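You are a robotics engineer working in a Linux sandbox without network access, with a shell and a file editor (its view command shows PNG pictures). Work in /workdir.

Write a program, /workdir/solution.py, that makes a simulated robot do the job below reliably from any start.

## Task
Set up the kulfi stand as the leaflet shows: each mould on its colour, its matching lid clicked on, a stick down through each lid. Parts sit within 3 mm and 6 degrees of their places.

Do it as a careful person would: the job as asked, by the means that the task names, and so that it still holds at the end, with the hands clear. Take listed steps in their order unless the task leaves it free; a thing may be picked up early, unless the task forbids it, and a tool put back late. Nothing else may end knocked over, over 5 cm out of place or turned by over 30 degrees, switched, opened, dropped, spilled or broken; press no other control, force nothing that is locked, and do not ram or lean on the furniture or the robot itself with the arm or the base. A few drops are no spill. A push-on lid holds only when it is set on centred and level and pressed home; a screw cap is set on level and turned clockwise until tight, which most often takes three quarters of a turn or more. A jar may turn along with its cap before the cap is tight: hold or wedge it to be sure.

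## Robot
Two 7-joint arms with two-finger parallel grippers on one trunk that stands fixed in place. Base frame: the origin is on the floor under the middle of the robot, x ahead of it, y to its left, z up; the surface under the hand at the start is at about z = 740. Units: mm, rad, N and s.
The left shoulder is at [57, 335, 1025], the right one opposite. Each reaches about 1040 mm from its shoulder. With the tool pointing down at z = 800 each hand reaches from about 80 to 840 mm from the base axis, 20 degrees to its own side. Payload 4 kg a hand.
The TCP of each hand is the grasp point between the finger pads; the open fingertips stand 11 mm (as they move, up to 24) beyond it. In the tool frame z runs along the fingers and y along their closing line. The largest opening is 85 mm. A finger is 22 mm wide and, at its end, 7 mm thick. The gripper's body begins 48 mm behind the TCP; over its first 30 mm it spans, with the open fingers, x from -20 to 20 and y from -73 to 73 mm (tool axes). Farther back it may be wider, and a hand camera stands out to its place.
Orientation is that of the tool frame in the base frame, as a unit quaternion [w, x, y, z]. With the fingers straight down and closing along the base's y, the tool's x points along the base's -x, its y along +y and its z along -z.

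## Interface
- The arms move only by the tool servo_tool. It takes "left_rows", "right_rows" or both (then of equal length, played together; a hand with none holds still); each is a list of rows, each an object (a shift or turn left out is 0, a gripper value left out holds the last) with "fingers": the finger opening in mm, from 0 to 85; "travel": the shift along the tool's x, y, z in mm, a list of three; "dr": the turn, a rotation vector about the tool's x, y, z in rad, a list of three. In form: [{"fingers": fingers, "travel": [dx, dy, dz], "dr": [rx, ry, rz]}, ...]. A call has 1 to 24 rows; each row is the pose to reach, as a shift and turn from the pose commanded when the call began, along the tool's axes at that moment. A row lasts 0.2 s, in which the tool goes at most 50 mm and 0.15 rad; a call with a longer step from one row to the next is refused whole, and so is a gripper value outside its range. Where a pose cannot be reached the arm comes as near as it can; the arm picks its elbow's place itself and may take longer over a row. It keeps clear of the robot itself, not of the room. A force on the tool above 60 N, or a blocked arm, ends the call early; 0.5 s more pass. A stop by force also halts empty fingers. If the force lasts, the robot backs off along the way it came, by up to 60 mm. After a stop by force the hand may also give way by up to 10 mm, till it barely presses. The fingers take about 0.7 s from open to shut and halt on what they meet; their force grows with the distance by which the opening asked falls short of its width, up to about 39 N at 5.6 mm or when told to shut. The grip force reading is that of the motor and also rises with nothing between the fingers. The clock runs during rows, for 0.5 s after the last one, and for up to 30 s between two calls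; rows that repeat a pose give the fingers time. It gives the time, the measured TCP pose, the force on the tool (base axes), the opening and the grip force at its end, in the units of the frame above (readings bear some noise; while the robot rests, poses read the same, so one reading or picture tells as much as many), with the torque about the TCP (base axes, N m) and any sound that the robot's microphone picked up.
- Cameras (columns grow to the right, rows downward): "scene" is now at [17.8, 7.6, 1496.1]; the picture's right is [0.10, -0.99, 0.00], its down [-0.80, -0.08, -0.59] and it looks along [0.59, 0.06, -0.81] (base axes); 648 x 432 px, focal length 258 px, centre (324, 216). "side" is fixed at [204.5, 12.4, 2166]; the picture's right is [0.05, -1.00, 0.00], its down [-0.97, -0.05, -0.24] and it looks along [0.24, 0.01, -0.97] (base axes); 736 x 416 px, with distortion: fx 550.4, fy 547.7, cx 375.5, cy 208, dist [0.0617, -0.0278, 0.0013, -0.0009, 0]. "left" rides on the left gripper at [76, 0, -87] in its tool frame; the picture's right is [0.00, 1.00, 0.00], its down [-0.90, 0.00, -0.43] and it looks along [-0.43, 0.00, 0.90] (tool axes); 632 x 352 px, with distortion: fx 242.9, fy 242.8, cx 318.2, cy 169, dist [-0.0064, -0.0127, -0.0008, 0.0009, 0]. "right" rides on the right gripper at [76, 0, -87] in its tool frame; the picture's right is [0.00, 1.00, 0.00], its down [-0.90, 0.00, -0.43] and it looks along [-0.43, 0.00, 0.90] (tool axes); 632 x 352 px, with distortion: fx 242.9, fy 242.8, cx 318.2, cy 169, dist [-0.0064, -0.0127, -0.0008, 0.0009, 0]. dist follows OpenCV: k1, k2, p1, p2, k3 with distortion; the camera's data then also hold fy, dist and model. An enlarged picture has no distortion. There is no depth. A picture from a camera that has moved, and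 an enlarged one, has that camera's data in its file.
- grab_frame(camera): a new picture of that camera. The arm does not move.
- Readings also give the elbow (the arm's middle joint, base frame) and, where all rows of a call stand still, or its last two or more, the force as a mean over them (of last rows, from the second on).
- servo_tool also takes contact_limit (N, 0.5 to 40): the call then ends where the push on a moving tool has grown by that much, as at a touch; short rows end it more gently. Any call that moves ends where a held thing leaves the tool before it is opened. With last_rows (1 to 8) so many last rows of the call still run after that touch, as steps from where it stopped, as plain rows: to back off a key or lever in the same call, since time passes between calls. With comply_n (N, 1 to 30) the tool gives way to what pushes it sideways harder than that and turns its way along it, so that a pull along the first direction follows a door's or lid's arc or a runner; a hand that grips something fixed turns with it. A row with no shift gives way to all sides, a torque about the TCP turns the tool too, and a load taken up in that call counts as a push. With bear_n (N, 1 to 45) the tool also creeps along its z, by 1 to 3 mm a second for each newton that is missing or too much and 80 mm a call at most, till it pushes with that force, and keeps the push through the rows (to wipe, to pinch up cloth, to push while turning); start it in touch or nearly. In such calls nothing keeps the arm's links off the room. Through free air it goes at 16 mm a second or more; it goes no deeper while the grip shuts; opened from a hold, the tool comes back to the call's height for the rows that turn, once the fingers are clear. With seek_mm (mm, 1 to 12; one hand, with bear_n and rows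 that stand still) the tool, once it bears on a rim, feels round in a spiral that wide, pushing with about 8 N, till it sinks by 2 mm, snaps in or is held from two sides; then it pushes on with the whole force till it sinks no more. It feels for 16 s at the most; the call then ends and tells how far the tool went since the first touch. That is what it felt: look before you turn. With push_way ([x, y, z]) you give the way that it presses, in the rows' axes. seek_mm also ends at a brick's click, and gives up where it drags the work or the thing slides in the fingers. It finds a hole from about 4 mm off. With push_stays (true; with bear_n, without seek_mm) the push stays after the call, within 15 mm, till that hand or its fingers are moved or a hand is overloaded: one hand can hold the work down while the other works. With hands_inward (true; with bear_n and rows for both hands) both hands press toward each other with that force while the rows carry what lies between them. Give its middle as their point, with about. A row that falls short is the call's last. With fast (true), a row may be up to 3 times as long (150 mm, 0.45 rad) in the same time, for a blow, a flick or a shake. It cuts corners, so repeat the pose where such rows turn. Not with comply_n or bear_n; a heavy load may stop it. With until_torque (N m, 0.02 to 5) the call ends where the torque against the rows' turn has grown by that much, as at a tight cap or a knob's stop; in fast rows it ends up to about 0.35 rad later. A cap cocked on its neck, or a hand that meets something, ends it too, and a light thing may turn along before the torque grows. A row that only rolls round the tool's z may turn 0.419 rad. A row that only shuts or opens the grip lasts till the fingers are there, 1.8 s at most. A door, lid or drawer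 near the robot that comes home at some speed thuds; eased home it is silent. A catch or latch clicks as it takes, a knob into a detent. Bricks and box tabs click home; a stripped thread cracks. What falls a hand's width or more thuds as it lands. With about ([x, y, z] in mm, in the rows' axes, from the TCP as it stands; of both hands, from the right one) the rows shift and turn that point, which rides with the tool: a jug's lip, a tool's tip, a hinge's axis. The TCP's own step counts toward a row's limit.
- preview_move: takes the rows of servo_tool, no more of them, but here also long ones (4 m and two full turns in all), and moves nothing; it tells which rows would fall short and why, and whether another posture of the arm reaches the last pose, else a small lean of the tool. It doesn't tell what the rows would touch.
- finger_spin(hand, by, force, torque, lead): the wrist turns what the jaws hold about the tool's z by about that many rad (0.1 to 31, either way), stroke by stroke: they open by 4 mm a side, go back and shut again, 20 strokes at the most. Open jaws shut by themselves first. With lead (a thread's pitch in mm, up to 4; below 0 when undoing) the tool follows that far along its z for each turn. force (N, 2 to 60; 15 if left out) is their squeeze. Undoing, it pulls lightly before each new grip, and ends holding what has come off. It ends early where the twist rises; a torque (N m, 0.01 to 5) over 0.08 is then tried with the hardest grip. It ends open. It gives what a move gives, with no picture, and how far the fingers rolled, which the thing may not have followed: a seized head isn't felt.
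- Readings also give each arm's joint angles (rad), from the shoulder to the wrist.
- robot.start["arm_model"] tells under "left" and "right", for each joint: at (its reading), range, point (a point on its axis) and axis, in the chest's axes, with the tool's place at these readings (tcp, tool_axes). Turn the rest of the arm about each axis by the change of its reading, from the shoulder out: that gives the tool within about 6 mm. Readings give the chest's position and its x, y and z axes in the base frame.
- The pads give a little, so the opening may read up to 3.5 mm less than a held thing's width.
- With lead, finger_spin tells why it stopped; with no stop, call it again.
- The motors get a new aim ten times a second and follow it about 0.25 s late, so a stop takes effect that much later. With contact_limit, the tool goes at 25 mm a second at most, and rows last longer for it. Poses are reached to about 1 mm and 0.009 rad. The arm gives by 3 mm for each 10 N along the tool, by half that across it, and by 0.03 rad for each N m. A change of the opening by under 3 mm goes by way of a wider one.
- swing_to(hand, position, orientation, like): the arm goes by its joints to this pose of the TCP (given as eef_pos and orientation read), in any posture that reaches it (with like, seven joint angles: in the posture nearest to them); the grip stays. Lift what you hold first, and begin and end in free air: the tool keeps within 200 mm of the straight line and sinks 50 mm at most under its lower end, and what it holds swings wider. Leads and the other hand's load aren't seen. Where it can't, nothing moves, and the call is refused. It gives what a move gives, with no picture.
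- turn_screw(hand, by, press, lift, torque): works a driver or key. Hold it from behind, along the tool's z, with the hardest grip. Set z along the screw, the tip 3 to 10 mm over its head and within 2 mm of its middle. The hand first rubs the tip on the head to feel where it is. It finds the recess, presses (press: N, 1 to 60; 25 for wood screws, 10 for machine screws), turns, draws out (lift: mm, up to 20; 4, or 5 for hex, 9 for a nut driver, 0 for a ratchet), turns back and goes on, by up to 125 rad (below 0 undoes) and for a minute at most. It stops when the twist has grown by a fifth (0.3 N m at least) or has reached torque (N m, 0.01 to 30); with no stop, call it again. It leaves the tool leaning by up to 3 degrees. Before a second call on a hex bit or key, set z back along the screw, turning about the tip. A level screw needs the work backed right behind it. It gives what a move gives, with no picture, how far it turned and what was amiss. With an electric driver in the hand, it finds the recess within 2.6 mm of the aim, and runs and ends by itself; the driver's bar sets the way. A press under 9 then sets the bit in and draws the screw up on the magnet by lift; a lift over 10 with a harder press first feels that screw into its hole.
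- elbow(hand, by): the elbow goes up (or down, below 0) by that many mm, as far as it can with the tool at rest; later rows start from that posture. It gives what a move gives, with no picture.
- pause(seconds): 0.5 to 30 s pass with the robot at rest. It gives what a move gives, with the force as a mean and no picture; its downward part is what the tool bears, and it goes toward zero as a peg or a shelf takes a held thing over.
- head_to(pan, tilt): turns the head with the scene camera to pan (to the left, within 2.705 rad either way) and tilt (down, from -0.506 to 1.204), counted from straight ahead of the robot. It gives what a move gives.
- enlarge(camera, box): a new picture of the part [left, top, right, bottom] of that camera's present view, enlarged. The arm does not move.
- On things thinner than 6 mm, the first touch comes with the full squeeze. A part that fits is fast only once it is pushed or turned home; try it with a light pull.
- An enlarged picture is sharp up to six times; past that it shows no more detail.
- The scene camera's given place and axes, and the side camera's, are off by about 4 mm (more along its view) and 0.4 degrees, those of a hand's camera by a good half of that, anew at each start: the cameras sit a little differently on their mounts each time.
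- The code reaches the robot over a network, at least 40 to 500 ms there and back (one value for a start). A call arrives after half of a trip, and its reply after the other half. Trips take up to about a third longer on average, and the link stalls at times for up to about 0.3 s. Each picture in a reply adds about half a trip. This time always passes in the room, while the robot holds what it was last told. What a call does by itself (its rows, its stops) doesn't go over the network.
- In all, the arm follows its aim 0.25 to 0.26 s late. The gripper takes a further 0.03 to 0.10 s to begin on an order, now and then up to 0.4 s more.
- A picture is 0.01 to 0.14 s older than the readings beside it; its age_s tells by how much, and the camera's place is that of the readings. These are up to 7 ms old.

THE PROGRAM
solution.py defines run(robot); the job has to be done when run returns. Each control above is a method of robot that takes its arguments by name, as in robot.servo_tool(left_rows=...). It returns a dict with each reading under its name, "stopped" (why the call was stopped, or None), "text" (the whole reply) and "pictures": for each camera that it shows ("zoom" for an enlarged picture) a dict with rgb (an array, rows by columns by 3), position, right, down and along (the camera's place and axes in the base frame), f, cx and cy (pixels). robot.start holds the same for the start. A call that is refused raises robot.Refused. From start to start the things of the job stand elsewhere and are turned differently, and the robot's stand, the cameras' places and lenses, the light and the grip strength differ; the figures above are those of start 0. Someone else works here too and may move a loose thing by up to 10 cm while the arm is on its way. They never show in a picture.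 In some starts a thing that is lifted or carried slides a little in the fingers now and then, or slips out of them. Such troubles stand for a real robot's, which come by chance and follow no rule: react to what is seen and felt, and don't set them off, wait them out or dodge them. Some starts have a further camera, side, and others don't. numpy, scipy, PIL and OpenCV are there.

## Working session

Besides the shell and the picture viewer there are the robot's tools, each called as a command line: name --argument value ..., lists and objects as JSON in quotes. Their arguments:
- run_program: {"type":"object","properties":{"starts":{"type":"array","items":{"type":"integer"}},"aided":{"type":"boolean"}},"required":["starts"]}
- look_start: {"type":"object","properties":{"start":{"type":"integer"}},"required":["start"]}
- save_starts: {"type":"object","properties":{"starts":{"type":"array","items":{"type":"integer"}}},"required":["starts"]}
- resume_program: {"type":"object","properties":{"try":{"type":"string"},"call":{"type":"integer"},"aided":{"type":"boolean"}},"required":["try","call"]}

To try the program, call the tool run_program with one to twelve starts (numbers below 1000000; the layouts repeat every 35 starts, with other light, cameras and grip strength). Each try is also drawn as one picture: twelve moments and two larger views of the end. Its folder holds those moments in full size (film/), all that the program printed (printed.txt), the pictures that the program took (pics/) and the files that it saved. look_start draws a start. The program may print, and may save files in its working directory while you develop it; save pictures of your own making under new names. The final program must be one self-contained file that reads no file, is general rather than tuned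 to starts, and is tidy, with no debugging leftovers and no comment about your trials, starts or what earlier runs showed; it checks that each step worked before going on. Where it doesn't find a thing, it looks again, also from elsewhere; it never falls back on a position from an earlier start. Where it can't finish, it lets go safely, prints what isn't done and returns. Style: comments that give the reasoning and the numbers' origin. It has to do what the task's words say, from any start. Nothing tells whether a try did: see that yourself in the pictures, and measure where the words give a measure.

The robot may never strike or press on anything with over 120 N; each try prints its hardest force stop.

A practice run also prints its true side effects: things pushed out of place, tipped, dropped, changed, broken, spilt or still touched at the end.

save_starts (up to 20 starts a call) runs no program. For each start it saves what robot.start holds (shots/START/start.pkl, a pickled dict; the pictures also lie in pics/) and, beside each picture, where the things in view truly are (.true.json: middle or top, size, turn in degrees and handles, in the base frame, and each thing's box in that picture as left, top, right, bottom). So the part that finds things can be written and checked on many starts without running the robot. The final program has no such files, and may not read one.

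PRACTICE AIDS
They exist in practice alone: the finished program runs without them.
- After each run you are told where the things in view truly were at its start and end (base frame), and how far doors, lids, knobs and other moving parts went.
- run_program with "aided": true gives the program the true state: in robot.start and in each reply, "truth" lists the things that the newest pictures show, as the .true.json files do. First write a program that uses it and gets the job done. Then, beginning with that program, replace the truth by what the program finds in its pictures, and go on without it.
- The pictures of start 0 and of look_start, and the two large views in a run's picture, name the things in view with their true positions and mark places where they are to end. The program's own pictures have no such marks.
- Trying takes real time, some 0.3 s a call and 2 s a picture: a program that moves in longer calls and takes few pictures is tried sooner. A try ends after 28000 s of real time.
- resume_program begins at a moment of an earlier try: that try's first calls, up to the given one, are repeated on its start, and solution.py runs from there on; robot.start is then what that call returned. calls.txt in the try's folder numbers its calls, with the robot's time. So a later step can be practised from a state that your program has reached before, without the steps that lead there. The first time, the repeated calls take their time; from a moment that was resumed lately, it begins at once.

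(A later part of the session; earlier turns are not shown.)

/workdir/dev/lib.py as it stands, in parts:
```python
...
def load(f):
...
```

```bash
cd /workdir/dev && cat p3_arm.py p4_scene.py
```

```text
# ---------------------------------------------------------------------------
# Arms
# ---------------------------------------------------------------------------

UPPER_ARM, FOREARM, HAND = 421.0, 314.0, 309.5   # link lengths, from arm_model
REACH = 718.0        # shoulder to wrist; the last 17 mm would need a straight elbow
ROLL_GAP = 0.45      # rad kept from the stop of the last joint
ROW_MM, ROW_RAD = 42.0, 0.135   # a little under the limits of one row
AIM_MM, AIM_RAD = 1.0, 0.00873  # the arm's aim comes in such steps, along and about the base's axes
TOUCH_N = 3.5        # well above the 0.5 N of noise in the force


class Arm:
    """One arm. Rows count from the pose last commanded, which `aim` keeps track of."""

    def __init__(self, rig, name):
        self.rig, self.name = rig, name
        self.side = 1 if name == "left" else -1
        self.shoulder = np.array([57.0, 335.0 * self.side, 1025.0])
        self.aim = self.pose

    def reading(self, key):
        return self.rig.last[f"{self.name}_{key}"]

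    @property
    def pose(self):
        w, x, y, z = self.reading("orientation")
        return Pose(self.reading("eef_pos"), Rotation.from_quat([x, y, z, w]).as_matrix())

    @property
    def width(self):
        return float(self.reading("width"))

    @property
    def force(self):
        return np.array(self.reading("wrist_force"), float)

    def posture(self, p, R):
        """(stretch, wrist bend, wrist swivel, roll) with the elbow up, for one pose or many.

        The roll runs from 0 to 2 pi between the last joint's two stops."""
        z = R[..., 2]
        to_wrist = p - HAND * z - self.shoulder
        stretch = np.linalg.norm(to_wrist, axis=-1)
        d = np.clip(stretch, 150, UPPER_ARM + FOREARM - 0.1)[..., None]
        line = unit(to_wrist)
        hinge = unit(np.cross(UP, line))
        ahead = (UPPER_ARM ** 2 - FOREARM ** 2 + d ** 2) / (2 * d)
        elbow = ahead * line + np.sqrt(np.maximum(UPPER_ARM ** 2 - ahead ** 2, 0)) * np.cross(line, hinge)
        forearm = unit(d * line - elbow)
        bend = np.arccos(np.clip((forearm * z).sum(-1), -1, 1))
        pivot = unit(np.cross(forearm, z))
        swivel = np.arccos(np.clip((pivot * hinge).sum(-1), -1, 1))
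        y = R[..., 1]
        roll = np.arctan2(-(np.cross(pivot, y) * z).sum(-1), (pivot * y).sum(-1)) % TAU
        return stretch, bend, swivel, roll

    def reaches(self, p, R):
        """Whether poses lie well inside the joint ranges and off the straight wrist."""
        stretch, bend, swivel, roll = self.posture(p, R)
        return ((stretch < REACH) & (stretch > 290) & (bend > 0.35) & (bend < 1.9)
                & (swivel < 1.7) & (abs(roll - np.pi) < np.pi - ROLL_GAP))

    def within_reach(self, pose):
        """The pose, leaned outward just as far as the arm's length calls for."""
        about = unit(np.cross(pose.p - self.shoulder, UP))
        for lean in np.arange(0, 1.0, 0.02):
            leaned = Pose(pose.p, turn(about * lean) @ pose.R)
            if self.posture(leaned.p, leaned.R)[0] < REACH:
                break
        return leaned

    def play(self, poses, fingers=None, **options):
        """Runs through the poses, one a row. Gives the reason of a stop, or None."""
        for part in np.array_split(np.arange(len(poses)), -(-len(poses) // 24)):
            rows = []
            for k in part:
                step = self.aim.inverse() * poses[k]
                rows.append({"travel": step.p.tolist(), "dr": rotvec_of(step.R).tolist()})
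                if fingers is not None:
                    rows[-1]["fingers"] = float(fingers)
            stop = self.rig.call("servo_tool", **{f"{self.name}_rows": rows}, **options)["stopped"]
            if stop:
                # The aim has stayed on the path, about where the tool is.
                way = unit(poses[part[-1]].p - self.aim.p)
                self.aim = self.aim.shifted(way * np.dot(self.pose.p - self.aim.p, way))
                if not self.is_at(self.aim):
                    self.aim = self.pose
                return stop
            self.aim = poses[part[-1]]
        return None

    def is_at(self, goal):
        """Within what the rounding of the aim and of the joints explains."""
        return (np.linalg.norm(self.pose.p - goal.p) < 2 * AIM_MM
                and np.linalg.norm(rotvec_of(self.pose.R.T @ goal.R)) < 1.6 * AIM_RAD)

    def path(self, start, goal, step=ROW_MM):
        """Poses along a straight line, turning the way round that the last joint allows."""
        (lean0, heading0), (lean1, heading1) = lean_and_heading(start.R), lean_and_heading(goal.R)
        by = wrap(heading1 - heading0)
        if abs(by) > 0.2:
            roll_by = self.posture(goal.p, goal.R)[3] - self.posture(start.p, start.R)[3]
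            by += TAU * np.round((roll_by - by) / TAU)
        angle = abs(by) + np.linalg.norm(lean1 - lean0)
        n = max(1, int(np.ceil(max(np.linalg.norm(goal.p - start.p) / step, angle / ROW_RAD))))
        return [Pose(start.p + (goal.p - start.p) * t,
                     turn(lean0 + (lean1 - lean0) * t) @ pointing_down(heading0 + by * t))
                for t in np.arange(1, n + 1) / n]

    def go(self, goal, step=ROW_MM, fingers=None):
        """A move through free air. The last pose is repeated so that the arm comes to rest."""
        for _ in range(3):
            stop = self.play(self.path(self.aim, goal, step) + [goal], fingers)
            if stop:
                raise Trouble(f"the {self.name} arm was stopped: {stop}")
            if self.is_at(goal):
                return
            self.aim = self.pose
        if np.linalg.norm(self.pose.p - goal.p) > 5 or angle_between(self.pose.axis, goal.axis) > 0.04:
            raise Trouble(f"the {self.name} arm does not get to {goal.p.round()}")

    def settle(self, goal, point):
        """Brings a point (tool frame) as near to its place in the goal as the rounded aim allows.

        Corrections come in whole steps: smaller ones would only flip the rounding to and fro."""
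        def whole(error, step):
            return step * np.trunc(error / step + 0.4 * np.sign(error))

        for _ in range(3):
            here = self.pose
            spin = whole(rotvec_of(goal.R @ here.R.T), AIM_RAD)
            shift = whole((goal(point) - here(point) - np.cross(spin, here.R @ point)) * [1, 1, 0], AIM_MM)
            if not spin.any() and not shift.any():
                return
            if self.play([Pose(self.aim.p + shift, turn(spin) @ self.aim.R)] * 2):
                raise Trouble(f"the {self.name} arm was stopped while lining up")

    def sink(self, z, limit=TOUCH_N, step=4.0):
        """Straight down until the tool is at height z or feels a touch. Tells whether it touched."""
        drop = self.pose.p[2] - z
        if drop < 0.5:
            return False
        n = int(np.ceil(drop / step))
        stop = self.play([self.aim.raised(-drop * (k + 1) / n) for k in range(n)], contact_limit=limit)
        if stop and "as much as was asked" not in stop:
            raise Trouble(f"the {self.name} arm was stopped: {stop}")
        return bool(stop)

    def grip(self, opening):
        """Sets the fingers and waits for them (0.7 s, and up to 0.5 s before they begin)."""
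        self.rig.call("servo_tool", **{f"{self.name}_rows": [{"fingers": float(opening)}] * 4})

    @property
    def rest(self):
        """Out to the side: clear of the other arm and of the scene camera's view of the work."""
        return Pose([330, 560 * self.side, 1060], pointing_down(2.2 * self.side))

    def take_rest_posture(self):
        """Brings the joints into the elbow-up posture that posture() reckons with."""
        x, y, z, w = Rotation.from_matrix(self.rest.R).as_quat()
        self.rig.call("swing_to", hand=self.name, position=self.rest.p.tolist(), orientation=[w, x, y, z],
                      like=[-0.69, 0.1, 0.0, 1.7, 0.0, 1.35, 1.63])
        self.aim = self.rest if self.is_at(self.rest) else self.pose


def tip_depth(width):
    """How far the fingertips stand beyond the TCP: they swing on links 57 mm long."""
    return np.sqrt(57.1 ** 2 - (width / 2 - 5) ** 2) - 32.1


def finger_blocks(width):
    tip, y = tip_depth(width), width / 2
    return [np.concatenate([box((-11, 11), (side * y, side * (y + thick)), (tip - back,))
                            for back, thick in ((0, 7.5), (14, 9), (37, 17))]) for side in (1, -1)]


def link_blocks(width):
    tip, y = tip_depth(width), width / 2
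    return [np.r_[box((-20, 20), (side * y, side * (y + 24)), (tip - 37,)),
                  box((-20, 20), (side * (y + 31),), (tip - 50,)),
                  box((-20, 20), (side * min(5, y), side * max(64, y + 31)), (-78,))] for side in (1, -1)]


PALM = box((-22, 22), (-35, 35), (-62, -80))
WRIST_BLOCKS = [lathe((-78, 42), (-HAND, 50), n=12),
                box((20, 100), (-22, 22), (-72, -125)),     # the hand camera on its bracket
                box((0, 85), (-50, 50), (-140, -200))]      # the housing above it


class Rig:
    """The robot: its latest readings, its arms and its cameras."""

    def __init__(self, robot):
        self.robot, self.last, self.heard = robot, dict(robot.start), ""
        self.arms = {name: Arm(self, name) for name in ("left", "right")}
        self.cameras = {name: Camera() for name in ("scene", "left", "right")}
        self.frames = {name: View(robot.start["pictures"][name], self.cameras[name]) for name in self.cameras}
        self.mounts = {name: arm.pose.inverse() * self.frames[name].given for name, arm in self.arms.items()}

    def call(self, control, **arguments):
        try:
            reply = getattr(self.robot, control)(**arguments)
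        except self.robot.Refused as refusal:
            raise Trouble(f"{control} was refused: {refusal}") from None
        self.last.update(reply)
        self.heard += str(reply.get("heard", ""))
        return reply

    def shoot(self, name, around=None):
        """A new picture: the whole one, or enlarged to what the points `around` take up."""
        frame, arm = self.frames[name], self.arms.get(name)
        if arm:
            frame.given = arm.pose * self.mounts[name]
        if around is None:
            picture = self.call("grab_frame", camera=name)["pictures"][name]
            self.frames[name] = View(picture, self.cameras[name])
        else:
            uv = frame.project(around)
            half = frame.size / 2 * np.clip((np.ptp(uv, axis=0) / frame.size).max() * 1.1, 1 / 6, 0.99)
            middle = np.clip((uv.min(0) + uv.max(0)) / 2, half, frame.size - half)
            edges = [int(v) for v in np.r_[middle - half, middle + half]]
            picture = self.call("enlarge", camera=name, box=edges)["pictures"]["zoom"]
        view = View(picture, self.cameras[name])
        if arm:
            for block in finger_blocks(arm.width) + link_blocks(arm.width) + [PALM]:
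                view.paint(view.hidden, arm.pose(block), 1, 1.0)
        return view


# ---------------------------------------------------------------------------
# The table and what stands on it
# ---------------------------------------------------------------------------

class Relief:
    """Heights of what stands on the table, on a grid of 2 mm."""
    CELL, CORNER, SIZE = 2.0, np.array([0.0, -1000.0]), (650, 1000)

    def __init__(self, blocks):
        height = np.full(self.SIZE, TABLE, np.float32)
        for block in sorted(blocks, key=lambda block: block[:, 2].max()):
            cells = ((block[:, :2] - self.CORNER) / self.CELL).round().astype(np.int32)
            cv2.fillConvexPoly(height, cv2.convexHull(cells[:, ::-1].copy()), float(block[:, 2].max()))
        self._grown = {0: height}

    def under(self, points, margin=0):
        """The greatest height within `margin` mm of each point."""
        if margin not in self._grown:
            size = 2 * int(margin / self.CELL) + 1
            disc = cv2.getStructuringElement(cv2.MORPH_ELLIPSE, (size, size))
            self._grown[margin] = cv2.dilate(self._grown[0], disc)
        cells = ((points[..., :2] - self.CORNER) / self.CELL).round().astype(int)
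        cells = np.clip(cells, 0, np.subtract(self.SIZE, 1))
        return self._grown[margin][cells[..., 0], cells[..., 1]]

    def lift(self, points, margin):
        """How far the points must rise to be above all that; below 0 if they have room to spare."""
        return float((self.under(points, margin) - points[..., 2]).max())


class Thing:
    """pose is where it was last seen, or None. A part has a seat on the stand, and is done when in it."""

    def __init__(self, name, shape, seat=None):
        self.name, self.shape, self.seat = name, shape, seat
        self.pose, self.done, self.failures = None, False, 0

    def blocks(self):
        return [] if self.pose is None else [self.pose(block) for block in self.shape.blocks]


def lying(heading, slope, height):
    """A round thing on its side, its axis rising by slope, its foot's middle at that height."""
    return along([0, 0, height], turn(heading * UP) @ [np.cos(slope), 0, np.sin(slope)])


class Scene:
    COARSE = (9, 6, 4, 2.5, 2)   # reaches of a fit to pictures from afar

    def __init__(self):
        self.stand, self.leaflet = Thing("stand", Stand()), Thing("leaflet", Leaflet())
        self.boards = [Thing("board with sockets", Board(SOCKET_X, SOCKET_R, SOCKET_H)),
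                       Thing("board with rings", Board(BOARD_RING_X, BOARD_RING_R, BOARD_RING_H))]
        self.holder = Thing("holder", Holder(), Pose([0, 0, POST_H + HOLDER_T]))
        places = list(zip(COLOURS, SEATS))
        self.moulds = [Thing(f"{c} mould", Mould(c), Pose([x, 0, 0])) for c, x in places]
        self.lids = [Thing(f"{c} lid", Lid(c), Pose([x, 0, LID_SEAT])) for c, x in places]
        self.sticks = [Thing(f"stick for the {c} mould", Stick(), Pose([x, 0, STICK_SEAT])) for c, x in places]
        self.steps = [[self.holder], self.moulds, self.lids, self.sticks]   # as the leaflet numbers them
        self.parts = sum(self.steps, [])
        self.things = [self.stand, self.leaflet] + self.boards + self.parts

    def home(self, part):
        return self.stand.pose * part.seat

    def relief(self, but=()):
        return Relief([block for thing in self.things if thing not in but for block in thing.blocks()])

    def move_stand(self, pose):
        """What is already on the stand goes with it."""
        for part in self.parts:
            if part.done:
                part.pose = pose * self.stand.pose.inverse() * part.pose
        self.stand.pose = pose

    def measure(self, thing, guess, views, reaches, slack=FREE, axes=np.eye(3), calibrate=None):
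        """Fits a thing to the pictures, leaving out what other things hide. Flat bases hide nothing."""
        blocks = [block for other in self.things if other is not thing
                  for block in other.blocks()[other is self.stand or other in self.boards:]]
        for view in views:
            view.screen(blocks, guess(thing.shape.body), 1.0)
        result = fit(thing.shape, guess, views, reaches, slack, axes, calibrate)
        for view in views:
            view.screens = []
        return result

    def ways_to_rest(self, thing):
        """(ways in which the thing may rest, the grid to try them on, their slack in a fit)."""
        half_way = TABLE + BOARD_T / 2   # between the table and the boards
        headings = np.arange(0, TAU, TAU / 48)
        if thing is self.stand:
            return [level([0, 0, TABLE + STAND_T], yaw) for yaw in headings], 8, FLAT
        if thing is self.leaflet:
            return [level([0, 0, TABLE], yaw) for yaw in np.arange(-0.4, 0.41, 0.08)], 12, FLAT
        if thing in self.boards:
            # Sockets and rings are on the sides that face each other: x points to the robot's right.
            return [level([0, 0, TABLE + BOARD_T], -yaw) for yaw in headings[4:21]], 14, FLAT
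        loose = (30, 30, 4, 0.2, 0.2, 0.5)
        if thing is self.holder:
            return [level([0, 0, half_way + HOLDER_T], yaw) for yaw in headings[:24] / 1], 6, (30, 30, 4, .03, .03, .5)
        if thing in self.moulds:
            slope = np.arctan((MOULD_R - MOULD_FOOT_R) / MOULD_CONE_H)
            return [level([0, 0, half_way])] + [lying(h, slope, half_way + MOULD_FOOT_R) for h in headings[::2]], 5, loose
        if thing in self.lids:
            return [level([0, 0, half_way])], 4, loose
        return [lying(h, 0, half_way + STICK_R) for h in np.arange(0, np.pi, np.pi / 60)], 3, (30, 30, 4, .1, .1, .5)

    def locate(self, thing, views, known):
        """Looks for a thing where it was, where it may be expected, and then all over the table.

        known: the things that have been found in these pictures already."""
        shape = thing.shape
        rests, grid, slack = self.ways_to_rest(thing)

        def best_of(guesses):
            fits = [self.measure(thing, guess, views, self.COARSE, loose) for guess, loose in guesses]
            fits = [f for f in fits if f.good() and not any(
                type(other.shape) is type(shape) and other.shape.cores()[0][0] == shape.cores()[0][0]
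                and np.linalg.norm(other.pose(shape.middle) - f.pose(shape.middle)) < 12 for other in known)]
            return max(fits, key=lambda f: f.support + f.fill, default=None)

        upright = (3, 3, 0.02, 1e-4, 1e-4, 0.5)
        found = best_of([(thing.pose, upright if thing in self.sticks else slack)]) if thing.pose else None
        if not found and thing in self.sticks and self.boards[0].pose:
            found = best_of([(self.boards[0].pose * Pose([SOCKET_X, y, 0]), upright) for y in BOARD_ROW])
        if not found:
            spots = []
            for view in views:
                shades = {material: view.shade(material).copy() for material, _ in shape.cores()}
                for material, shade in shades.items():
                    for block in self.showing(material, known):
                        view.paint(shade, block, 0.3, 3.0)
                spots += hunt(shape, view, shades, rests, grid)
            guesses = []
            for _, spot in sorted(spots, key=lambda item: -item[0]):
                if len(guesses) < 5 and all(np.abs(spot(shape.body) - other(shape.body)).max() > 25
                                            for other in guesses):
                    guesses.append(spot)
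            found = best_of([(guess, slack) for guess in guesses])
        return found

    def showing(self, material, known):
        """Blocks of those known things that could be taken for this material."""
        for other in known:
            if other is self.stand and material in COLOURS:
                x = SEATS[COLOURS.index(material)]
                yield other.pose(box((x - STRIPE_W, x + STRIPE_W), (-STRIPE_L, STRIPE_L), (0, RING_H)))
            elif other is self.leaflet or (other is self.stand and material == "white"):
                yield other.pose(other.shape.body)
            elif other is not self.stand and other.shape.material == material:
                yield other.pose(other.shape.body)

    def survey(self, views, things, known=()):
        """Brings these things' poses up to date. Gives those that the pictures don't show."""
        known, missing = list(known), []
        for thing in things:
            found = self.locate(thing, views, known)
            if not found:
                missing.append(thing)
                continue
            known.append(thing)
            moved = not thing.pose or np.abs(found.pose(thing.shape.body) - thing.pose(thing.shape.body)).max() > 8
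            if thing is self.stand and thing.pose and moved:
                self.move_stand(found.pose)
            elif moved or not (thing.done or thing is self.stand):
                thing.pose, thing.done = found.pose, False
            if thing is self.boards[1] and self.boards[0].pose and self.boards[0].pose.p[1] < thing.pose.p[1]:
                self.boards[0].pose, thing.pose = thing.pose, self.boards[0].pose
        return missing
```

```bash
cd /workdir/dev && cat lib.py t7.py; cat x_phys.py
```

```text
import glob,pickle,os
_d=os.path.dirname(os.path.abspath(__file__))
exec(''.join(open(os.path.join(_d,f)).read() for f in ['p1_base.py','p1b_dims.py','p2_vision.py','p3_arm.py','p4_scene.py']))
np.set_printoptions(precision=2,suppress=True,linewidth=190)
def load(f):
    T,S=pickle.load(open(f,'rb')); cams={c:Camera() for c in('scene','left','right')}
    for c in cams:
        px=np.concatenate([p['rgb'].reshape(-1,3)[::7] for p in S if p['cam']==c and 'dist' not in p and p['tag'] in('survey','stand')][-3:])
        a,b=chroma(px); cams[c].table=np.array([np.median(a),np.median(b)])
    V=[]
    for p in S:
        v=View(p,cams[p['cam']]); v.tag=p['tag']; v.cam=p['cam']; v.tool=p.get('tool'); V.append(v)
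    return T,V,cams
def draw(v,items,s=1):
    im=cv2.resize(v.rgb.astype(np.uint8),None,fx=s,fy=s,interpolation=cv2.INTER_CUBIC)
    for shape,pose in items:
        for e in shape.edges(pose.inverse()(v.eye)):
            if len(e.points)==0: continue
            for u in v.project(pose(e.points))[v.sees(pose(e.points))]:
                if abs(u).max()<5000: cv2.circle(im,(int((u[0]*s-.5)*16),int((u[1]*s-.5)*16)),12,(0,255,255) if e.kind else (255,255,0),-1,cv2.LINE_AA,4)
    return im
def sheet(ims,cols,out='/tmp/a.png',s=1):
    h=max(i.shape[0] for i in ims); w=max(i.shape[1] for i in ims); M=np.zeros((h*(-(-len(ims)//cols)),w*cols,3),np.uint8)
    for k,i in enumerate(ims):
        if i.ndim==2: i=np.dstack([i*255]*3)
        M[k//cols*h:k//cols*h+i.shape[0],k%cols*w:k%cols*w+i.shape[1]]=i
    cv2.imwrite(out,cv2.resize(M,None,fx=s,fy=s,interpolation=cv2.INTER_AREA)[...,::-1])
SETS=sorted(glob.glob(_d+'/../runs/00[67]*/shots.pkl'))
def thing(T,n): return [t for t in T if n in t['name']]
def resid(shape,pose,views,reach=1.0,creases=True):
    P=[];R=[];C=[]
    for v in views:
        m=match_edges(shape,pose,v,reach,creases)
        if not m: continue
        r=((m[2]-v.project(pose(m[0])))*m[1]).sum(1)/v.scale(pose(m[0]))
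        P.append(m[0][m[3]]);R.append(r[m[3]]);C.append(m[4][m[3]])
    return np.concatenate(P),np.concatenate(R),np.concatenate(C)
import json
def loadpic(f,cam):
    p=json.load(open(f[:-4]+'.json')); p['rgb']=cv2.imread(f)[...,::-1]; return View(p,cam)
from lib import *
import time,sys
ims=[]
def check(S,T):
    o=[]
    for th in S.things:
        if th.pose is None: o.append(th.name+':MISSING'); continue
        key={'stand':'stand','leaflet':'leaflet','holder':'holder'}.get(th.name) or ('board' if 'board' in th.name else 'stick' if 'stick' in th.name else th.name.replace(' mould',' kulfi').replace(' lid',' mould lid'))
        c=th.pose([0,0,10.5] if 'lid' in th.name else th.shape.middle); ts=thing(T,key)
        if not ts: continue
        t=min(ts,key=lambda t:np.linalg.norm(c-t['centre'])); e=np.linalg.norm((c-t['centre'])[:2])
        if e>4 or abs(np.degrees(th.pose.tilt)-t['tilt'])>6 or th is S.leaflet: o.append('%s:%s t%.0f/%d'%(th.name,(c-t['centre']).round(),np.degrees(th.pose.tilt),t['tilt']))
    return o
if __name__=='__main__':
  for f in SETS:
    T,V,cams=load(f); vs=[v for v in V if v.tag=='survey']
    S=Scene(); t0=time.time(); S.survey(vs[1:],[S.stand]); C=pickle.load(open('/tmp/cal.pkl','rb'))[f][1]
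    fit(Stand(),C,vs[1:],(8,5,3,2),(.3,.3,.01,1e-4,1e-4,.002),calibrate=(cams['scene'],(4,4,6,.007,.007,.007))); S.stand.pose=C
    t1=time.time(); m=S.survey(vs[1:],S.things); t2=time.time(); m2=S.survey(vs[1:],S.things)
    print(f[-18:-10],'%.1f %.1f %.1f'%(t1-t0,t2-t1,time.time()-t2),[t.name for t in m2],check(S,T))
    if len(ims)<4:
      for v in (vs[0],vs[2]):
        im=draw(v,[(t.shape,t.pose) for t in S.things if t.pose],1.5)
        for b in S.boards[1].blocks()[1:]:
            for u in v.project(b[12:]): cv2.circle(im,tuple((u*1.5).astype(int).tolist()),1,(255,0,0),-1)
        ims.append(im)
  sheet(ims,2)
import pickle
np.set_printoptions(precision=1,suppress=True,linewidth=200)
def tip(w): return 11+np.sqrt(57.1**2-(w/2-5)**2)-43.1
class Rig:
    def __init__(s,robot):
        s.robot=robot; s.last=robot.start; s.shots=[]; s.cams={c:Camera() for c in('scene','left','right')}
    def call(s,name,**kw):
        r=getattr(s.robot,name)(**kw); s.last={**s.last,**r}; s.reply=r; return r
    def shot(s,cam,box=None,tag=''):
        if box is None: r=s.call('grab_frame',camera=cam); p=r['pictures'][cam]
        else: r=s.call('enlarge',camera=cam,box=[int(b) for b in box]); p=r['pictures']['zoom']
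        p=dict(p); p['tag']=tag; p['cam']=cam; p['truth']=r.get('truth')
        if cam in('left','right'): t=Arm(s,cam).pose; p['tool']=(t.p,t.R); p['width']=Arm(s,cam).width
        s.shots.append(p)
        if s.cams[cam].table is None:
            a,b=chroma(p['rgb'][::3,::3]); s.cams[cam].table=np.array([np.median(a),np.median(b)])
        return View(p,s.cams[cam])
    def zoom(s,arm,P,halfw,tag=''):
        t=arm.pose
        c=t([76,0,-87.]); A=t.R@np.array([[0,1,0],[-.9028,0,-.43],[-.43,0,.9028]]).T
        v=A.T@(np.array(P)-c); u=v[:2]/v[2]*243+[318.2,169]
        hw=min(315,max(53,halfw/v[2]*243)); hh=hw*352/632
        u=np.clip(u,[hw,hh],[632-hw,352-hh])
        return s.shot(arm.name,[u[0]-hw,u[1]-hh,u[0]+hw,u[1]+hh],tag)
def run(robot):
    g=Rig(robot)
    try: job(g)
    finally: pickle.dump((g.T,g.shots),open('shots.pkl','wb'))
def job(g):
    L,R=Arm(g,'left'),Arm(g,'right')
    for a in(L,R): a.take_rest_posture()
    g.call('head_to',pan=0,tilt=0.9)
    g.shot('scene',tag='survey'); T=g.T=g.last['truth']
    def th(n,T=T): return [t for t in T if n in t['name']]
    def travel(a,t,z=930,fingers=None):
        z=max(a.pose.p[2],t.p[2],z)
        a.go(a.within_reach(Pose([*a.pose.p[:2],z],a.pose.R))); a.go(a.within_reach(Pose([*t.p[:2],z],t.R)),fingers=fingers); a.go(t)
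    def look(a,P,roll,dist,lean=(0,0,0),slant=.4):
        P=np.array(P,float); az=np.arctan2(*(P-a.shoulder)[1::-1])
        Rr=turn(np.array(lean,float))@pointing_down(az+roll)
        for _ in range(3):
            t=Pose(P-Rr@[76-slant*dist,0,dist-87],Rr); t=a.within_reach(t); Rr=t.R
        travel(a,t,940)
    def say(tag,a): print(tag,a.pose.p,'F',a.force,'w %.1f'%a.width,'stop',g.reply.get('stopped'),[v for k,v in g.reply.items() if 'sound' in k or 'heard' in k])
    def sink(a,by,limit=4,step=2.0):
        h=a.pose; n=int(np.ceil(by/step))
        return a.play([h.raised(-by*(k+1)/n) for k in range(n)],contact_limit=limit)
    st=th('stand')[0]; S=level([*st['centre'][:2],750.4],np.radians(st['yaw']))
    for a in(R,L):
        vs=[]
        for roll,lean in((1.3,(0,0,0)),(np.pi,(0,-.45,0)),(4.9,(0,0,0))) [::a.side]:
            look(a,S.p,roll,280,lean); vs.append(g.zoom(a,S.p,250,'stand'))
        r=fit(Stand(),S,vs,(6,4,2,1,1),(10,10,.01,1e-4,1e-4,.1),calibrate=(g.cams[a.name],(3,3,3,.006,.006,.006)))
        S=r.pose; print('stand',S.p,np.degrees(S.yaw),r.support)
        if a is R: travel(a,a.rest)
    def heading_for(a,P,options):
        az=np.arctan2(*(np.array(P)-a.shoulder)[1::-1])
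        return min(options,key=lambda h:abs((h-az)%TAU-np.pi))
    # holder
    a=L; t=th('holder')[0]; H=level(t['centre'],np.radians(t['yaw']))
    h=heading_for(a,H.p,[H.yaw,H.yaw+np.pi]); G=Pose([*H.p[:2],751.5+tip(56)],pointing_down(h))
    travel(a,G.raised(150),fingers=72); v=g.zoom(a,H.p,300,'holder'); r=fit(Holder(),H,[v],(6,3,1.5,.8),FLAT); H=r.pose; print('holder',H.p,np.degrees(H.yaw),r.support)
    G=Pose([*H.p[:2],751.5+tip(56)],pointing_down(h+wrap(H.yaw-np.radians(t['yaw']))))
    a.go(G.raised(30),tolerance=.5); g.shot(a.name,tag='pre holder'); a.go(G,step=8,tolerance=.5); say('at',a); a.grip(0); say('gripped',a)
    inhand=a.pose.inverse()*H
    a.go(G.raised(60),step=15); say('lifted',a); g.shot(a.name,tag='held holder')
    yaw=heading_for(a,S.p,[S.yaw,S.yaw+np.pi])+wrap(H.yaw-h); goal=level([*S.p[:2],811+4],yaw)
    travel(a,(goal*inhand.inverse()).raised(30)); a.go((goal*inhand.inverse()).raised(30),tolerance=.3)
    v=g.shot(a.name,tag='hover holder'); g.zoom(a,a.pose([70,0,40]),110,'hover holder')
    r=fit(Holder(),a.pose*inhand,[v],(3,1.5,.8),(3,3,1,.03,.03,.03)); print('inhand',(a.pose.inverse()*r.pose).p,inhand.p,r.support)
    a.go((goal*inhand.inverse()).raised(4),step=8,tolerance=.3); g.shot(a.name,tag='low holder')
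    sink(a,30,6,1.5); say('holder down',a); print(' holder z',(a.pose*inhand).p); print(g.reply['text'][:900]); g.shot(a.name,tag='down holder')
    a.grip(70); a.go(a.pose.raised(100),step=15); g.shot(a.name,tag='after holder'); print(th('holder',g.last['truth'])); travel(a,a.rest)
    a=R
    for c,x in list(zip(COLOURS,SEATS))[1:]:
        t=th(c+' kulfi')[0]; P=np.array(t['centre'])-[0,0,42.5]; P[2]=t['foot_top_z'][0]
        G=Pose(P+[0,0,80],pointing_down(heading_for(a,P,[np.pi/2,-np.pi/2])))
        travel(a,G.raised(70),fingers=62); g.zoom(a,P+[0,0,50],120,'pre '+c+' mould'); a.go(G.raised(35),tolerance=.5); a.go(G,step=8,tolerance=.5); a.grip(0); say(c+' mould gripped',a)
        seat=S([x,0,0]); D=Pose(seat+[0,0,80],pointing_down(heading_for(a,seat,[S.yaw+np.pi/2,S.yaw-np.pi/2])))
        a.go(G.raised(30),step=10); travel(a,D.raised(85),960); g.zoom(a,a.pose([0,0,50]),130,'hover '+c+' mould')
        a.go(D.raised(62),tolerance=.5); a.go(D.raised(12),step=8,tolerance=.5); sink(a,20,4); say(' down',a); print(' foot z',a.pose.p[2]-80)
        a.grip(58); a.go(a.pose.raised(70),step=15); g.zoom(a,seat+[0,0,60],120,'after '+c+' mould'); print(th(c+' kulfi',g.last['truth']))
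    for c,x in list(zip(COLOURS,SEATS))[2:]:
        t=th(c+' mould lid')[0]; P=np.array(t['centre']); P[2]=t['foot_top_z'][0]
        up=1.5+tip(50); G=Pose(P+[0,0,up],pointing_down(heading_for(a,P,[np.pi/2,-np.pi/2,np.pi])))
        G=Pose(G.p,a.within_reach(G.raised(50)).R)
        travel(a,G.raised(50),fingers=66); v=g.zoom(a,P,80,'pre '+c+' lid'); a.go(G.raised(25),tolerance=.5); a.go(G,step=8,tolerance=.5); a.grip(0); say(c+' lid gripped',a)
        inhand=a.pose.inverse()*level(P); a.go(G.raised(30),step=10)
        seat=S([x,0,85]); hd=heading_for(a,seat,[S.yaw+np.pi/2,S.yaw-np.pi/2])-lean_and_heading(G.R)[1]
        D=level(seat,hd)*inhand.inverse()
        travel(a,D.raised(30).shifted(-30*D.R[:,0]),930); v=g.zoom(a,a.pose([10,0,35]),110,'hover '+c+' lid')
        rl=fit(Lid(c),a.pose*inhand,[v],(3,1.5,.8,.6),(2,2,2,.1,.1,.1)); print(' inhand',(a.pose.inverse()*rl.pose).p,inhand.p,np.degrees(rl.pose.tilt),rl.support)
        v.paint(v.hidden,rl.pose(Lid(c).bodies[0]),1,1.5)
        rm=fit(Mould(c),level(S([x,0,0])),[v],(3,1.5,.8,.6),(2,2,.3,.03,.03,.1)); print(' mould',rm.pose([0,0,85])-seat,np.degrees(rm.pose.tilt),rm.support)
        D=level(rm.pose([0,0,85]),hd)*inhand.inverse()
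        a.go(D.raised(20),tolerance=.5); a.go(D.raised(4),step=6,tolerance=.3); g.zoom(a,a.pose([10,0,25]),80,'low '+c+' lid')
        sink(a,20,4,1); say(' touch',a); print(' rim below mouth',D.p[2]-a.pose.p[2])
        for k in range(7):
            a.play([a.pose.raised(-1.2*(k+1))]*3); say('  press',a); print('   ',D.p[2]-a.pose.p[2],[l for l in g.reply['text'].split('\n') if 'ound' in l or 'lick' in l])
            if a.force[2]>35: break
        print(g.reply['text'][:900]); g.zoom(a,a.pose([10,0,25]),80,'down '+c+' lid')
        a.grip(64); a.go(a.pose.raised(60),step=15); g.zoom(a,seat,90,'after '+c+' lid'); print(th(c+' mould lid',g.last['truth']))
    travel(a,a.rest); a=L
    for (c,x),t in zip(list(zip(COLOURS,SEATS))[2:],sorted(th('stick'),key=lambda t:t['centre'][0])):
        P=np.array(t['centre']); P[2]=750; G=Pose(P+[0,0,135],pointing_down(heading_for(a,P,[np.pi/2,-np.pi/2,np.pi])))
        travel(a,G.raised(50),950,fingers=30); g.zoom(a,P+[0,0,100],90,'pre stick'); a.go(G.raised(35),tolerance=.5); a.go(G,step=8,tolerance=.5); a.grip(0); say('stick gripped',a)
        inhand=a.pose.inverse()*level(P); a.go(G.raised(40),step=8); g.zoom(a,a.pose([0,0,70]),120,'held stick')
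        seat=S([x,0,98]); D=Pose(seat+[0,0,135],pointing_down(heading_for(a,seat,[S.yaw+np.pi/2,S.yaw-np.pi/2])))
        travel(a,D.raised(20),1000); v=g.zoom(a,seat+[0,0,25],70,'hover stick'); g.zoom(a,a.pose([0,0,80]),130,'hover stick')
        a.go(D.raised(4),step=6,tolerance=.3); g.zoom(a,seat,55,'low stick')
        for k in range(3):
            s=sink(a,38,3,2.5); say(' sink',a); print(' tip z',a.pose.p[2]-135)
            if s: break
        a.grip(25); a.go(a.pose.raised(60),step=15); g.zoom(a,seat+[0,0,20],90,'after stick')
    travel(a,a.rest); p=g.shot('scene',tag='end'); u=p.project(S.p+[0,0,50]); g.shot('scene',[u[0]-75,u[1]-50,u[0]+75,u[1]+50],'end')
```

View /workdir/start0/pics/000_scene.png

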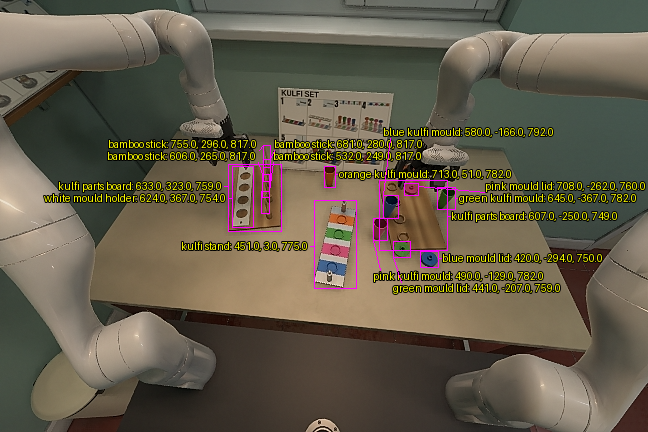

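```bash
cd /workdir && ls runs shots; nproc; free -g; python3 - <<'E'
import pickle,json,glob
f=sorted(glob.glob('shots/0/pics/*.true.json'))
print(f)
d=json.load(open(f[0]))
print(type(d))
for t in (d if isinstance(d,list) else d.get('things',d)): print({k:v for k,v in t.items() if k!='box'})
E
```

```text
runs:
001_start0
003_start1
004_start1
005_start1
006_start1
007_start10
007_start13
007_start17
007_start4
007_start5
007_start9
008_start1
009_start0
010_start0
011_start0

shots:
0
1
10
11
12
13
14
15
16
17
18
19
2
3
4
5
6
7
8
9
2
               total        used        free      shared  buff/cache   available
Mem:               3           0           3           0           0           3
Swap:              0           0           0
['shots/0/pics/000_left.true.json', 'shots/0/pics/000_right.true.json', 'shots/0/pics/000_scene.true.json', 'shots/0/pics/000_side.true.json']
<class 'dict'>
{'name': 'kulfi stand', 'centre': [451.0, 3.0, 775.0], 'size': [296.0, 90.0, 71.0], 'yaw': 174.0, 'tilt': 0, 'foot_top_z': [740.0, 811.0]}
{'name': 'white mould holder', 'centre': [624.0, 367.0, 754.0], 'size': [292.0, 56.0, 8.0], 'yaw': 12.0, 'tilt': 0, 'foot_top_z': [750.0, 758.0]}
{'name': 'orange kulfi mould', 'centre': [713.0, 51.0, 782.0], 'size': [44.0, 44.0, 85.0], 'yaw': 173.0, 'tilt': 0, 'foot_top_z': [740.0, 825.0]}
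{'name': 'bamboo stick', 'centre': [532.0, 249.0, 817.0], 'size': [6.0, 6.0, 135.0], 'yaw': -78.0, 'tilt': 0, 'foot_top_z': [750.0, 885.0]}
{'name': 'green kulfi mould', 'centre': [645.0, -367.0, 782.0], 'size': [44.0, 44.0, 85.0], 'yaw': 161.0, 'tilt': 0, 'foot_top_z': [740.0, 825.0]}
{'name': 'bamboo stick', 'centre': [606.0, 265.0, 817.0], 'size': [6.0, 6.0, 135.0], 'yaw': -78.0, 'tilt': 0, 'foot_top_z': [750.0, 885.0]}
{'name': 'pink kulfi mould', 'centre': [490.0, -129.0, 782.0], 'size': [44.0, 44.0, 85.0], 'yaw': -41.0, 'tilt': 0, 'foot_top_z': [740.0, 825.0]}
{'name': 'bamboo stick', 'centre': [681.0, 280.0, 817.0], 'size': [6.0, 6.0, 135.0], 'yaw': -78.0, 'tilt': 0, 'foot_top_z': [750.0, 885.0]}
{'name': 'blue kulfi mould', 'centre': [580.0, -166.0, 792.0], 'size': [44.0, 44.0, 85.0], 'yaw': 9.0, 'tilt': 0, 'foot_top_z': [750.0, 835.0]}
{'name': 'bamboo stick', 'centre': [755.0, 296.0, 817.0], 'size': [6.0, 6.0, 135.0], 'yaw': -78.0, 'tilt': 0, 'foot_top_z': [750.0, 885.0]}
{'name': 'orange mould lid', 'centre': [823.0, -264.0, 750.0], 'size': [51.0, 51.0, 21.0], 'yaw': -80.0, 'tilt': 0, 'foot_top_z': [740.0, 761.0]}
{'name': 'green mould lid', 'centre': [441.0, -207.0, 759.0], 'size': [51.0, 51.0, 21.0], 'yaw': -118.0, 'tilt': 22, 'foot_top_z': [736.0, 782.0]}
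{'name': 'pink mould lid', 'centre': [708.0, -262.0, 760.0], 'size': [51.0, 51.0, 21.0], 'yaw': 71.0, 'tilt': 0, 'foot_top_z': [750.0, 771.0]}
{'name': 'blue mould lid', 'centre': [420.0, -294.0, 750.0], 'size': [51.0, 51.0, 21.0], 'yaw': 46.0, 'tilt': 0, 'foot_top_z': [740.0, 761.0]}
{'name': 'kulfi parts board', 'centre': [633.0, 323.0, 759.0], 'size': [180.0, 310.0, 38.0], 'yaw': -78.0, 'tilt': 0, 'foot_top_z': [740.0, 778.0]}
{'name': 'kulfi parts board', 'centre': [607.0, -250.0, 749.0], 'size': [180.0, 310.0, 18.0], 'yaw': -83.0, 'tilt': 0, 'foot_top_z': [740.0, 758.0]}
```

```bash
cd /workdir && python3 - <<'E'
import json,glob
for s in range(20):
    T={}
    for f in sorted(glob.glob(f'shots/{s}/pics/*.true.json')):
        d=json.load(open(f)); d=[v for v in d.values() if isinstance(v,list) and v and isinstance(v[0],dict)][0]
        for t in d: T[(t['name'],tuple(t['centre']))]=t
    o=[]
    for (n,c),t in sorted(T.items()):
        k={'kulfi stand':'ST','white mould holder':'H','kulfi parts board':'B','bamboo stick':None}.get(n, n[0]+('M' if 'kulfi mould' in n else 'L' if 'lid' in n else '?'))
        if k is None: continue
        o.append('%s(%d,%d%s%s)'%(k,c[0],c[1],',y%d'%t['yaw'] if k in('ST','H','B') or '?' in k else ',z%d'%c[2],',t%d'%t['tilt'] if t['tilt']>1 else ''))
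    print(s,' '.join(o))
E
```

```text
0 bM(580,-166,z792) bL(420,-294,z750) gM(645,-367,z782) gL(441,-207,z759,t22) B(607,-250,y-83) B(633,323,y-78) ST(451,3,y174) oM(713,51,z782) oL(823,-264,z750) pM(490,-129,z782) pL(708,-262,z760) H(624,367,y12)
1 bM(708,-82,z783) bL(654,-348,z760) gM(432,-321,z782) gL(727,-272,z760) B(615,-270,y-78) B(616,280,y-75) ST(575,0,y-90) oM(471,-94,z782) oL(555,-418,z750) pM(669,81,z782) pL(815,-331,z750) H(605,323,y15)
2 bM(673,-97,z783) bL(498,-434,z750) gM(396,-285,z782) gL(543,-167,z756,t13) B(593,-273,y-82) B(611,272,y-75) ST(452,26,y-20) oM(395,-368,z782) oL(402,-137,z750) pM(661,-385,z782) pL(819,-300,z750) H(600,315,y14)
3 bM(581,-384,z782) bL(714,-334,z750) gM(431,-48,z782) gL(653,-101,z755,t12) B(603,-239,y-72) B(613,325,y-77) ST(575,50,y-90) oM(523,-182,z792) oL(777,-242,z758,t19) pM(672,64,z782) pL(487,-336,z760) H(603,369,y13)
4 bM(411,-202,z757,t83) bL(683,-50,z750) gM(405,-40,z782) gL(726,-386,z750) B(616,332,y-76) B(618,-255,y-82) ST(575,50,y-90) oM(669,58,z782) oL(568,-294,z760) pM(535,-190,z792) pL(478,-338,z760) H(605,376,y14)
5 bM(710,-219,z792) bL(550,-335,z756,t14) gM(626,-271,z792) gL(869,-265,z760) B(708,-233,y-81) B(710,320,y-77) ST(542,100,y4) oM(508,-187,z782) oL(636,-345,z758,t18) pM(727,-340,z782) pL(656,-44,z750) H(699,364,y13)
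6 bM(739,-259,z792) bL(670,-76,z750) gM(449,-227,z782) gL(768,-102,z756,t14) B(663,-229,y-81) B(664,320,y-78) ST(483,93,y8) oM(766,-352,z782) oL(590,-376,z750) pM(529,-164,z792) pL(508,-59,z750) H(655,364,y12)
7 bM(500,-476,z783) bL(759,-419,z750) gM(563,-250,z792) gL(640,-435,z750) B(588,-315,y-80) B(635,232,y-79) ST(581,-30,y-12) oM(733,-273,z792) oL(396,-196,z750) pM(684,-149,z783) pL(478,-183,z750) H(626,276,y11)
8 bM(569,-365,z783) bL(462,-338,z759,t20) gM(529,-108,z782) gL(665,-42,z750) B(601,-248,y-84) B(613,320,y-76) ST(490,90,y172) oM(479,-283,z792) oL(722,-245,z760) pM(823,-266,z782) pL(413,-79,z750) H(602,364,y14)
9 bM(545,-326,z792) bL(662,-356,z760) gM(460,-295,z792) gL(784,-340,z759,t22) B(614,220,y-78) B(615,-320,y-78) ST(575,-50,y-90) oM(693,-435,z782) oL(523,-436,z760,t23) pM(697,-63,z782) pL(710,-147,z750) H(605,264,y12)
10 bM(464,163,z782) bL(458,75,z750) gM(480,-259,z782) gL(674,103,z750) B(614,420,y-78) B(625,-141,y-73) ST(575,150,y-90) oM(669,-12,z782) oL(565,-168,z760) pM(458,-111,z792) pL(723,-190,z760) H(605,464,y12)
11 bM(498,-317,z792) bL(565,-283,z760) gM(743,-66,z782) gL(849,-388,z756,t12) B(655,-336,y-73) B(664,220,y-78) ST(485,-21,y174) oM(670,-326,z792) oL(523,-486,z756,t12) pM(641,-132,z782) pL(732,-159,z750) H(655,264,y12)
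12 bM(387,-322,z783) bL(507,-140,z750) gM(544,-37,z782) gL(653,-381,z750) B(581,-252,y-86) B(630,328,y-78) ST(587,84,y-172) oM(686,-69,z782) oL(392,-171,z750) pM(427,-37,z783) pL(485,-380,z750) H(621,372,y12)
13 bM(757,67,z782) bL(504,-240,z758,t19) gM(456,-33,z782) gL(815,-218,z760) B(663,-201,y-74) B(673,375,y-79) ST(625,100,y-90) oM(576,-349,z782) oL(732,-90,z760) pM(487,-112,z757,t83) pL(729,-331,z750) H(664,419,y11)
14 bM(708,-430,z783) bL(737,-285,z760) gM(555,-438,z782) gL(829,-397,z750) B(661,-294,y-85) B(672,277,y-76) ST(491,-10,y-34) oM(466,-340,z782) oL(626,-342,z760) pM(731,-67,z782) pL(464,-232,z750) H(662,321,y14)
15 bM(405,-245,z783) bL(514,-124,z750) gM(474,-212,z792) gL(676,-378,z750) B(615,-270,y-78) B(637,273,y-81) ST(553,39,y12) oM(835,-289,z782) oL(699,-85,z750) pM(441,-106,z783) pL(571,-405,z750) H(630,317,y9)
16 bM(707,25,z782) bL(553,-265,z750) gM(707,91,z782) gL(779,-192,z756,t13) B(615,-120,y-78) B(615,432,y-78) ST(575,150,y-90) oM(437,134,z782) oL(645,-126,z760) pM(445,-20,z757,t83) pL(831,-109,z750) H(605,476,y12)
17 bM(452,-71,z783) bL(679,-373,z757,t16) gM(537,14,z782) gL(874,-257,z750) B(665,-270,y-78) B(674,279,y-79) ST(625,0,y-90) oM(591,-433,z782) oL(492,-351,z750) pM(711,-268,z792) pL(445,-147,z750) H(665,323,y11)
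18 bM(574,-448,z783) bL(544,-219,z756,t12) gM(685,-259,z792) gL(709,-71,z750) B(615,-320,y-78) B(620,217,y-79) ST(567,20,y0) oM(503,-472,z782) oL(683,-455,z750) pM(722,-148,z783) pL(437,-199,z750) H(611,261,y11)
19 bM(655,-124,z757,t83) bL(430,-294,z750) gM(465,-12,z782) gL(800,-353,z750) B(614,270,y-78) B(617,-274,y-78) ST(575,0,y-90) oM(654,-270,z792) oL(445,-154,z750) pM(575,-334,z792) pL(482,-380,z758,t18) H(605,314,y12)
```

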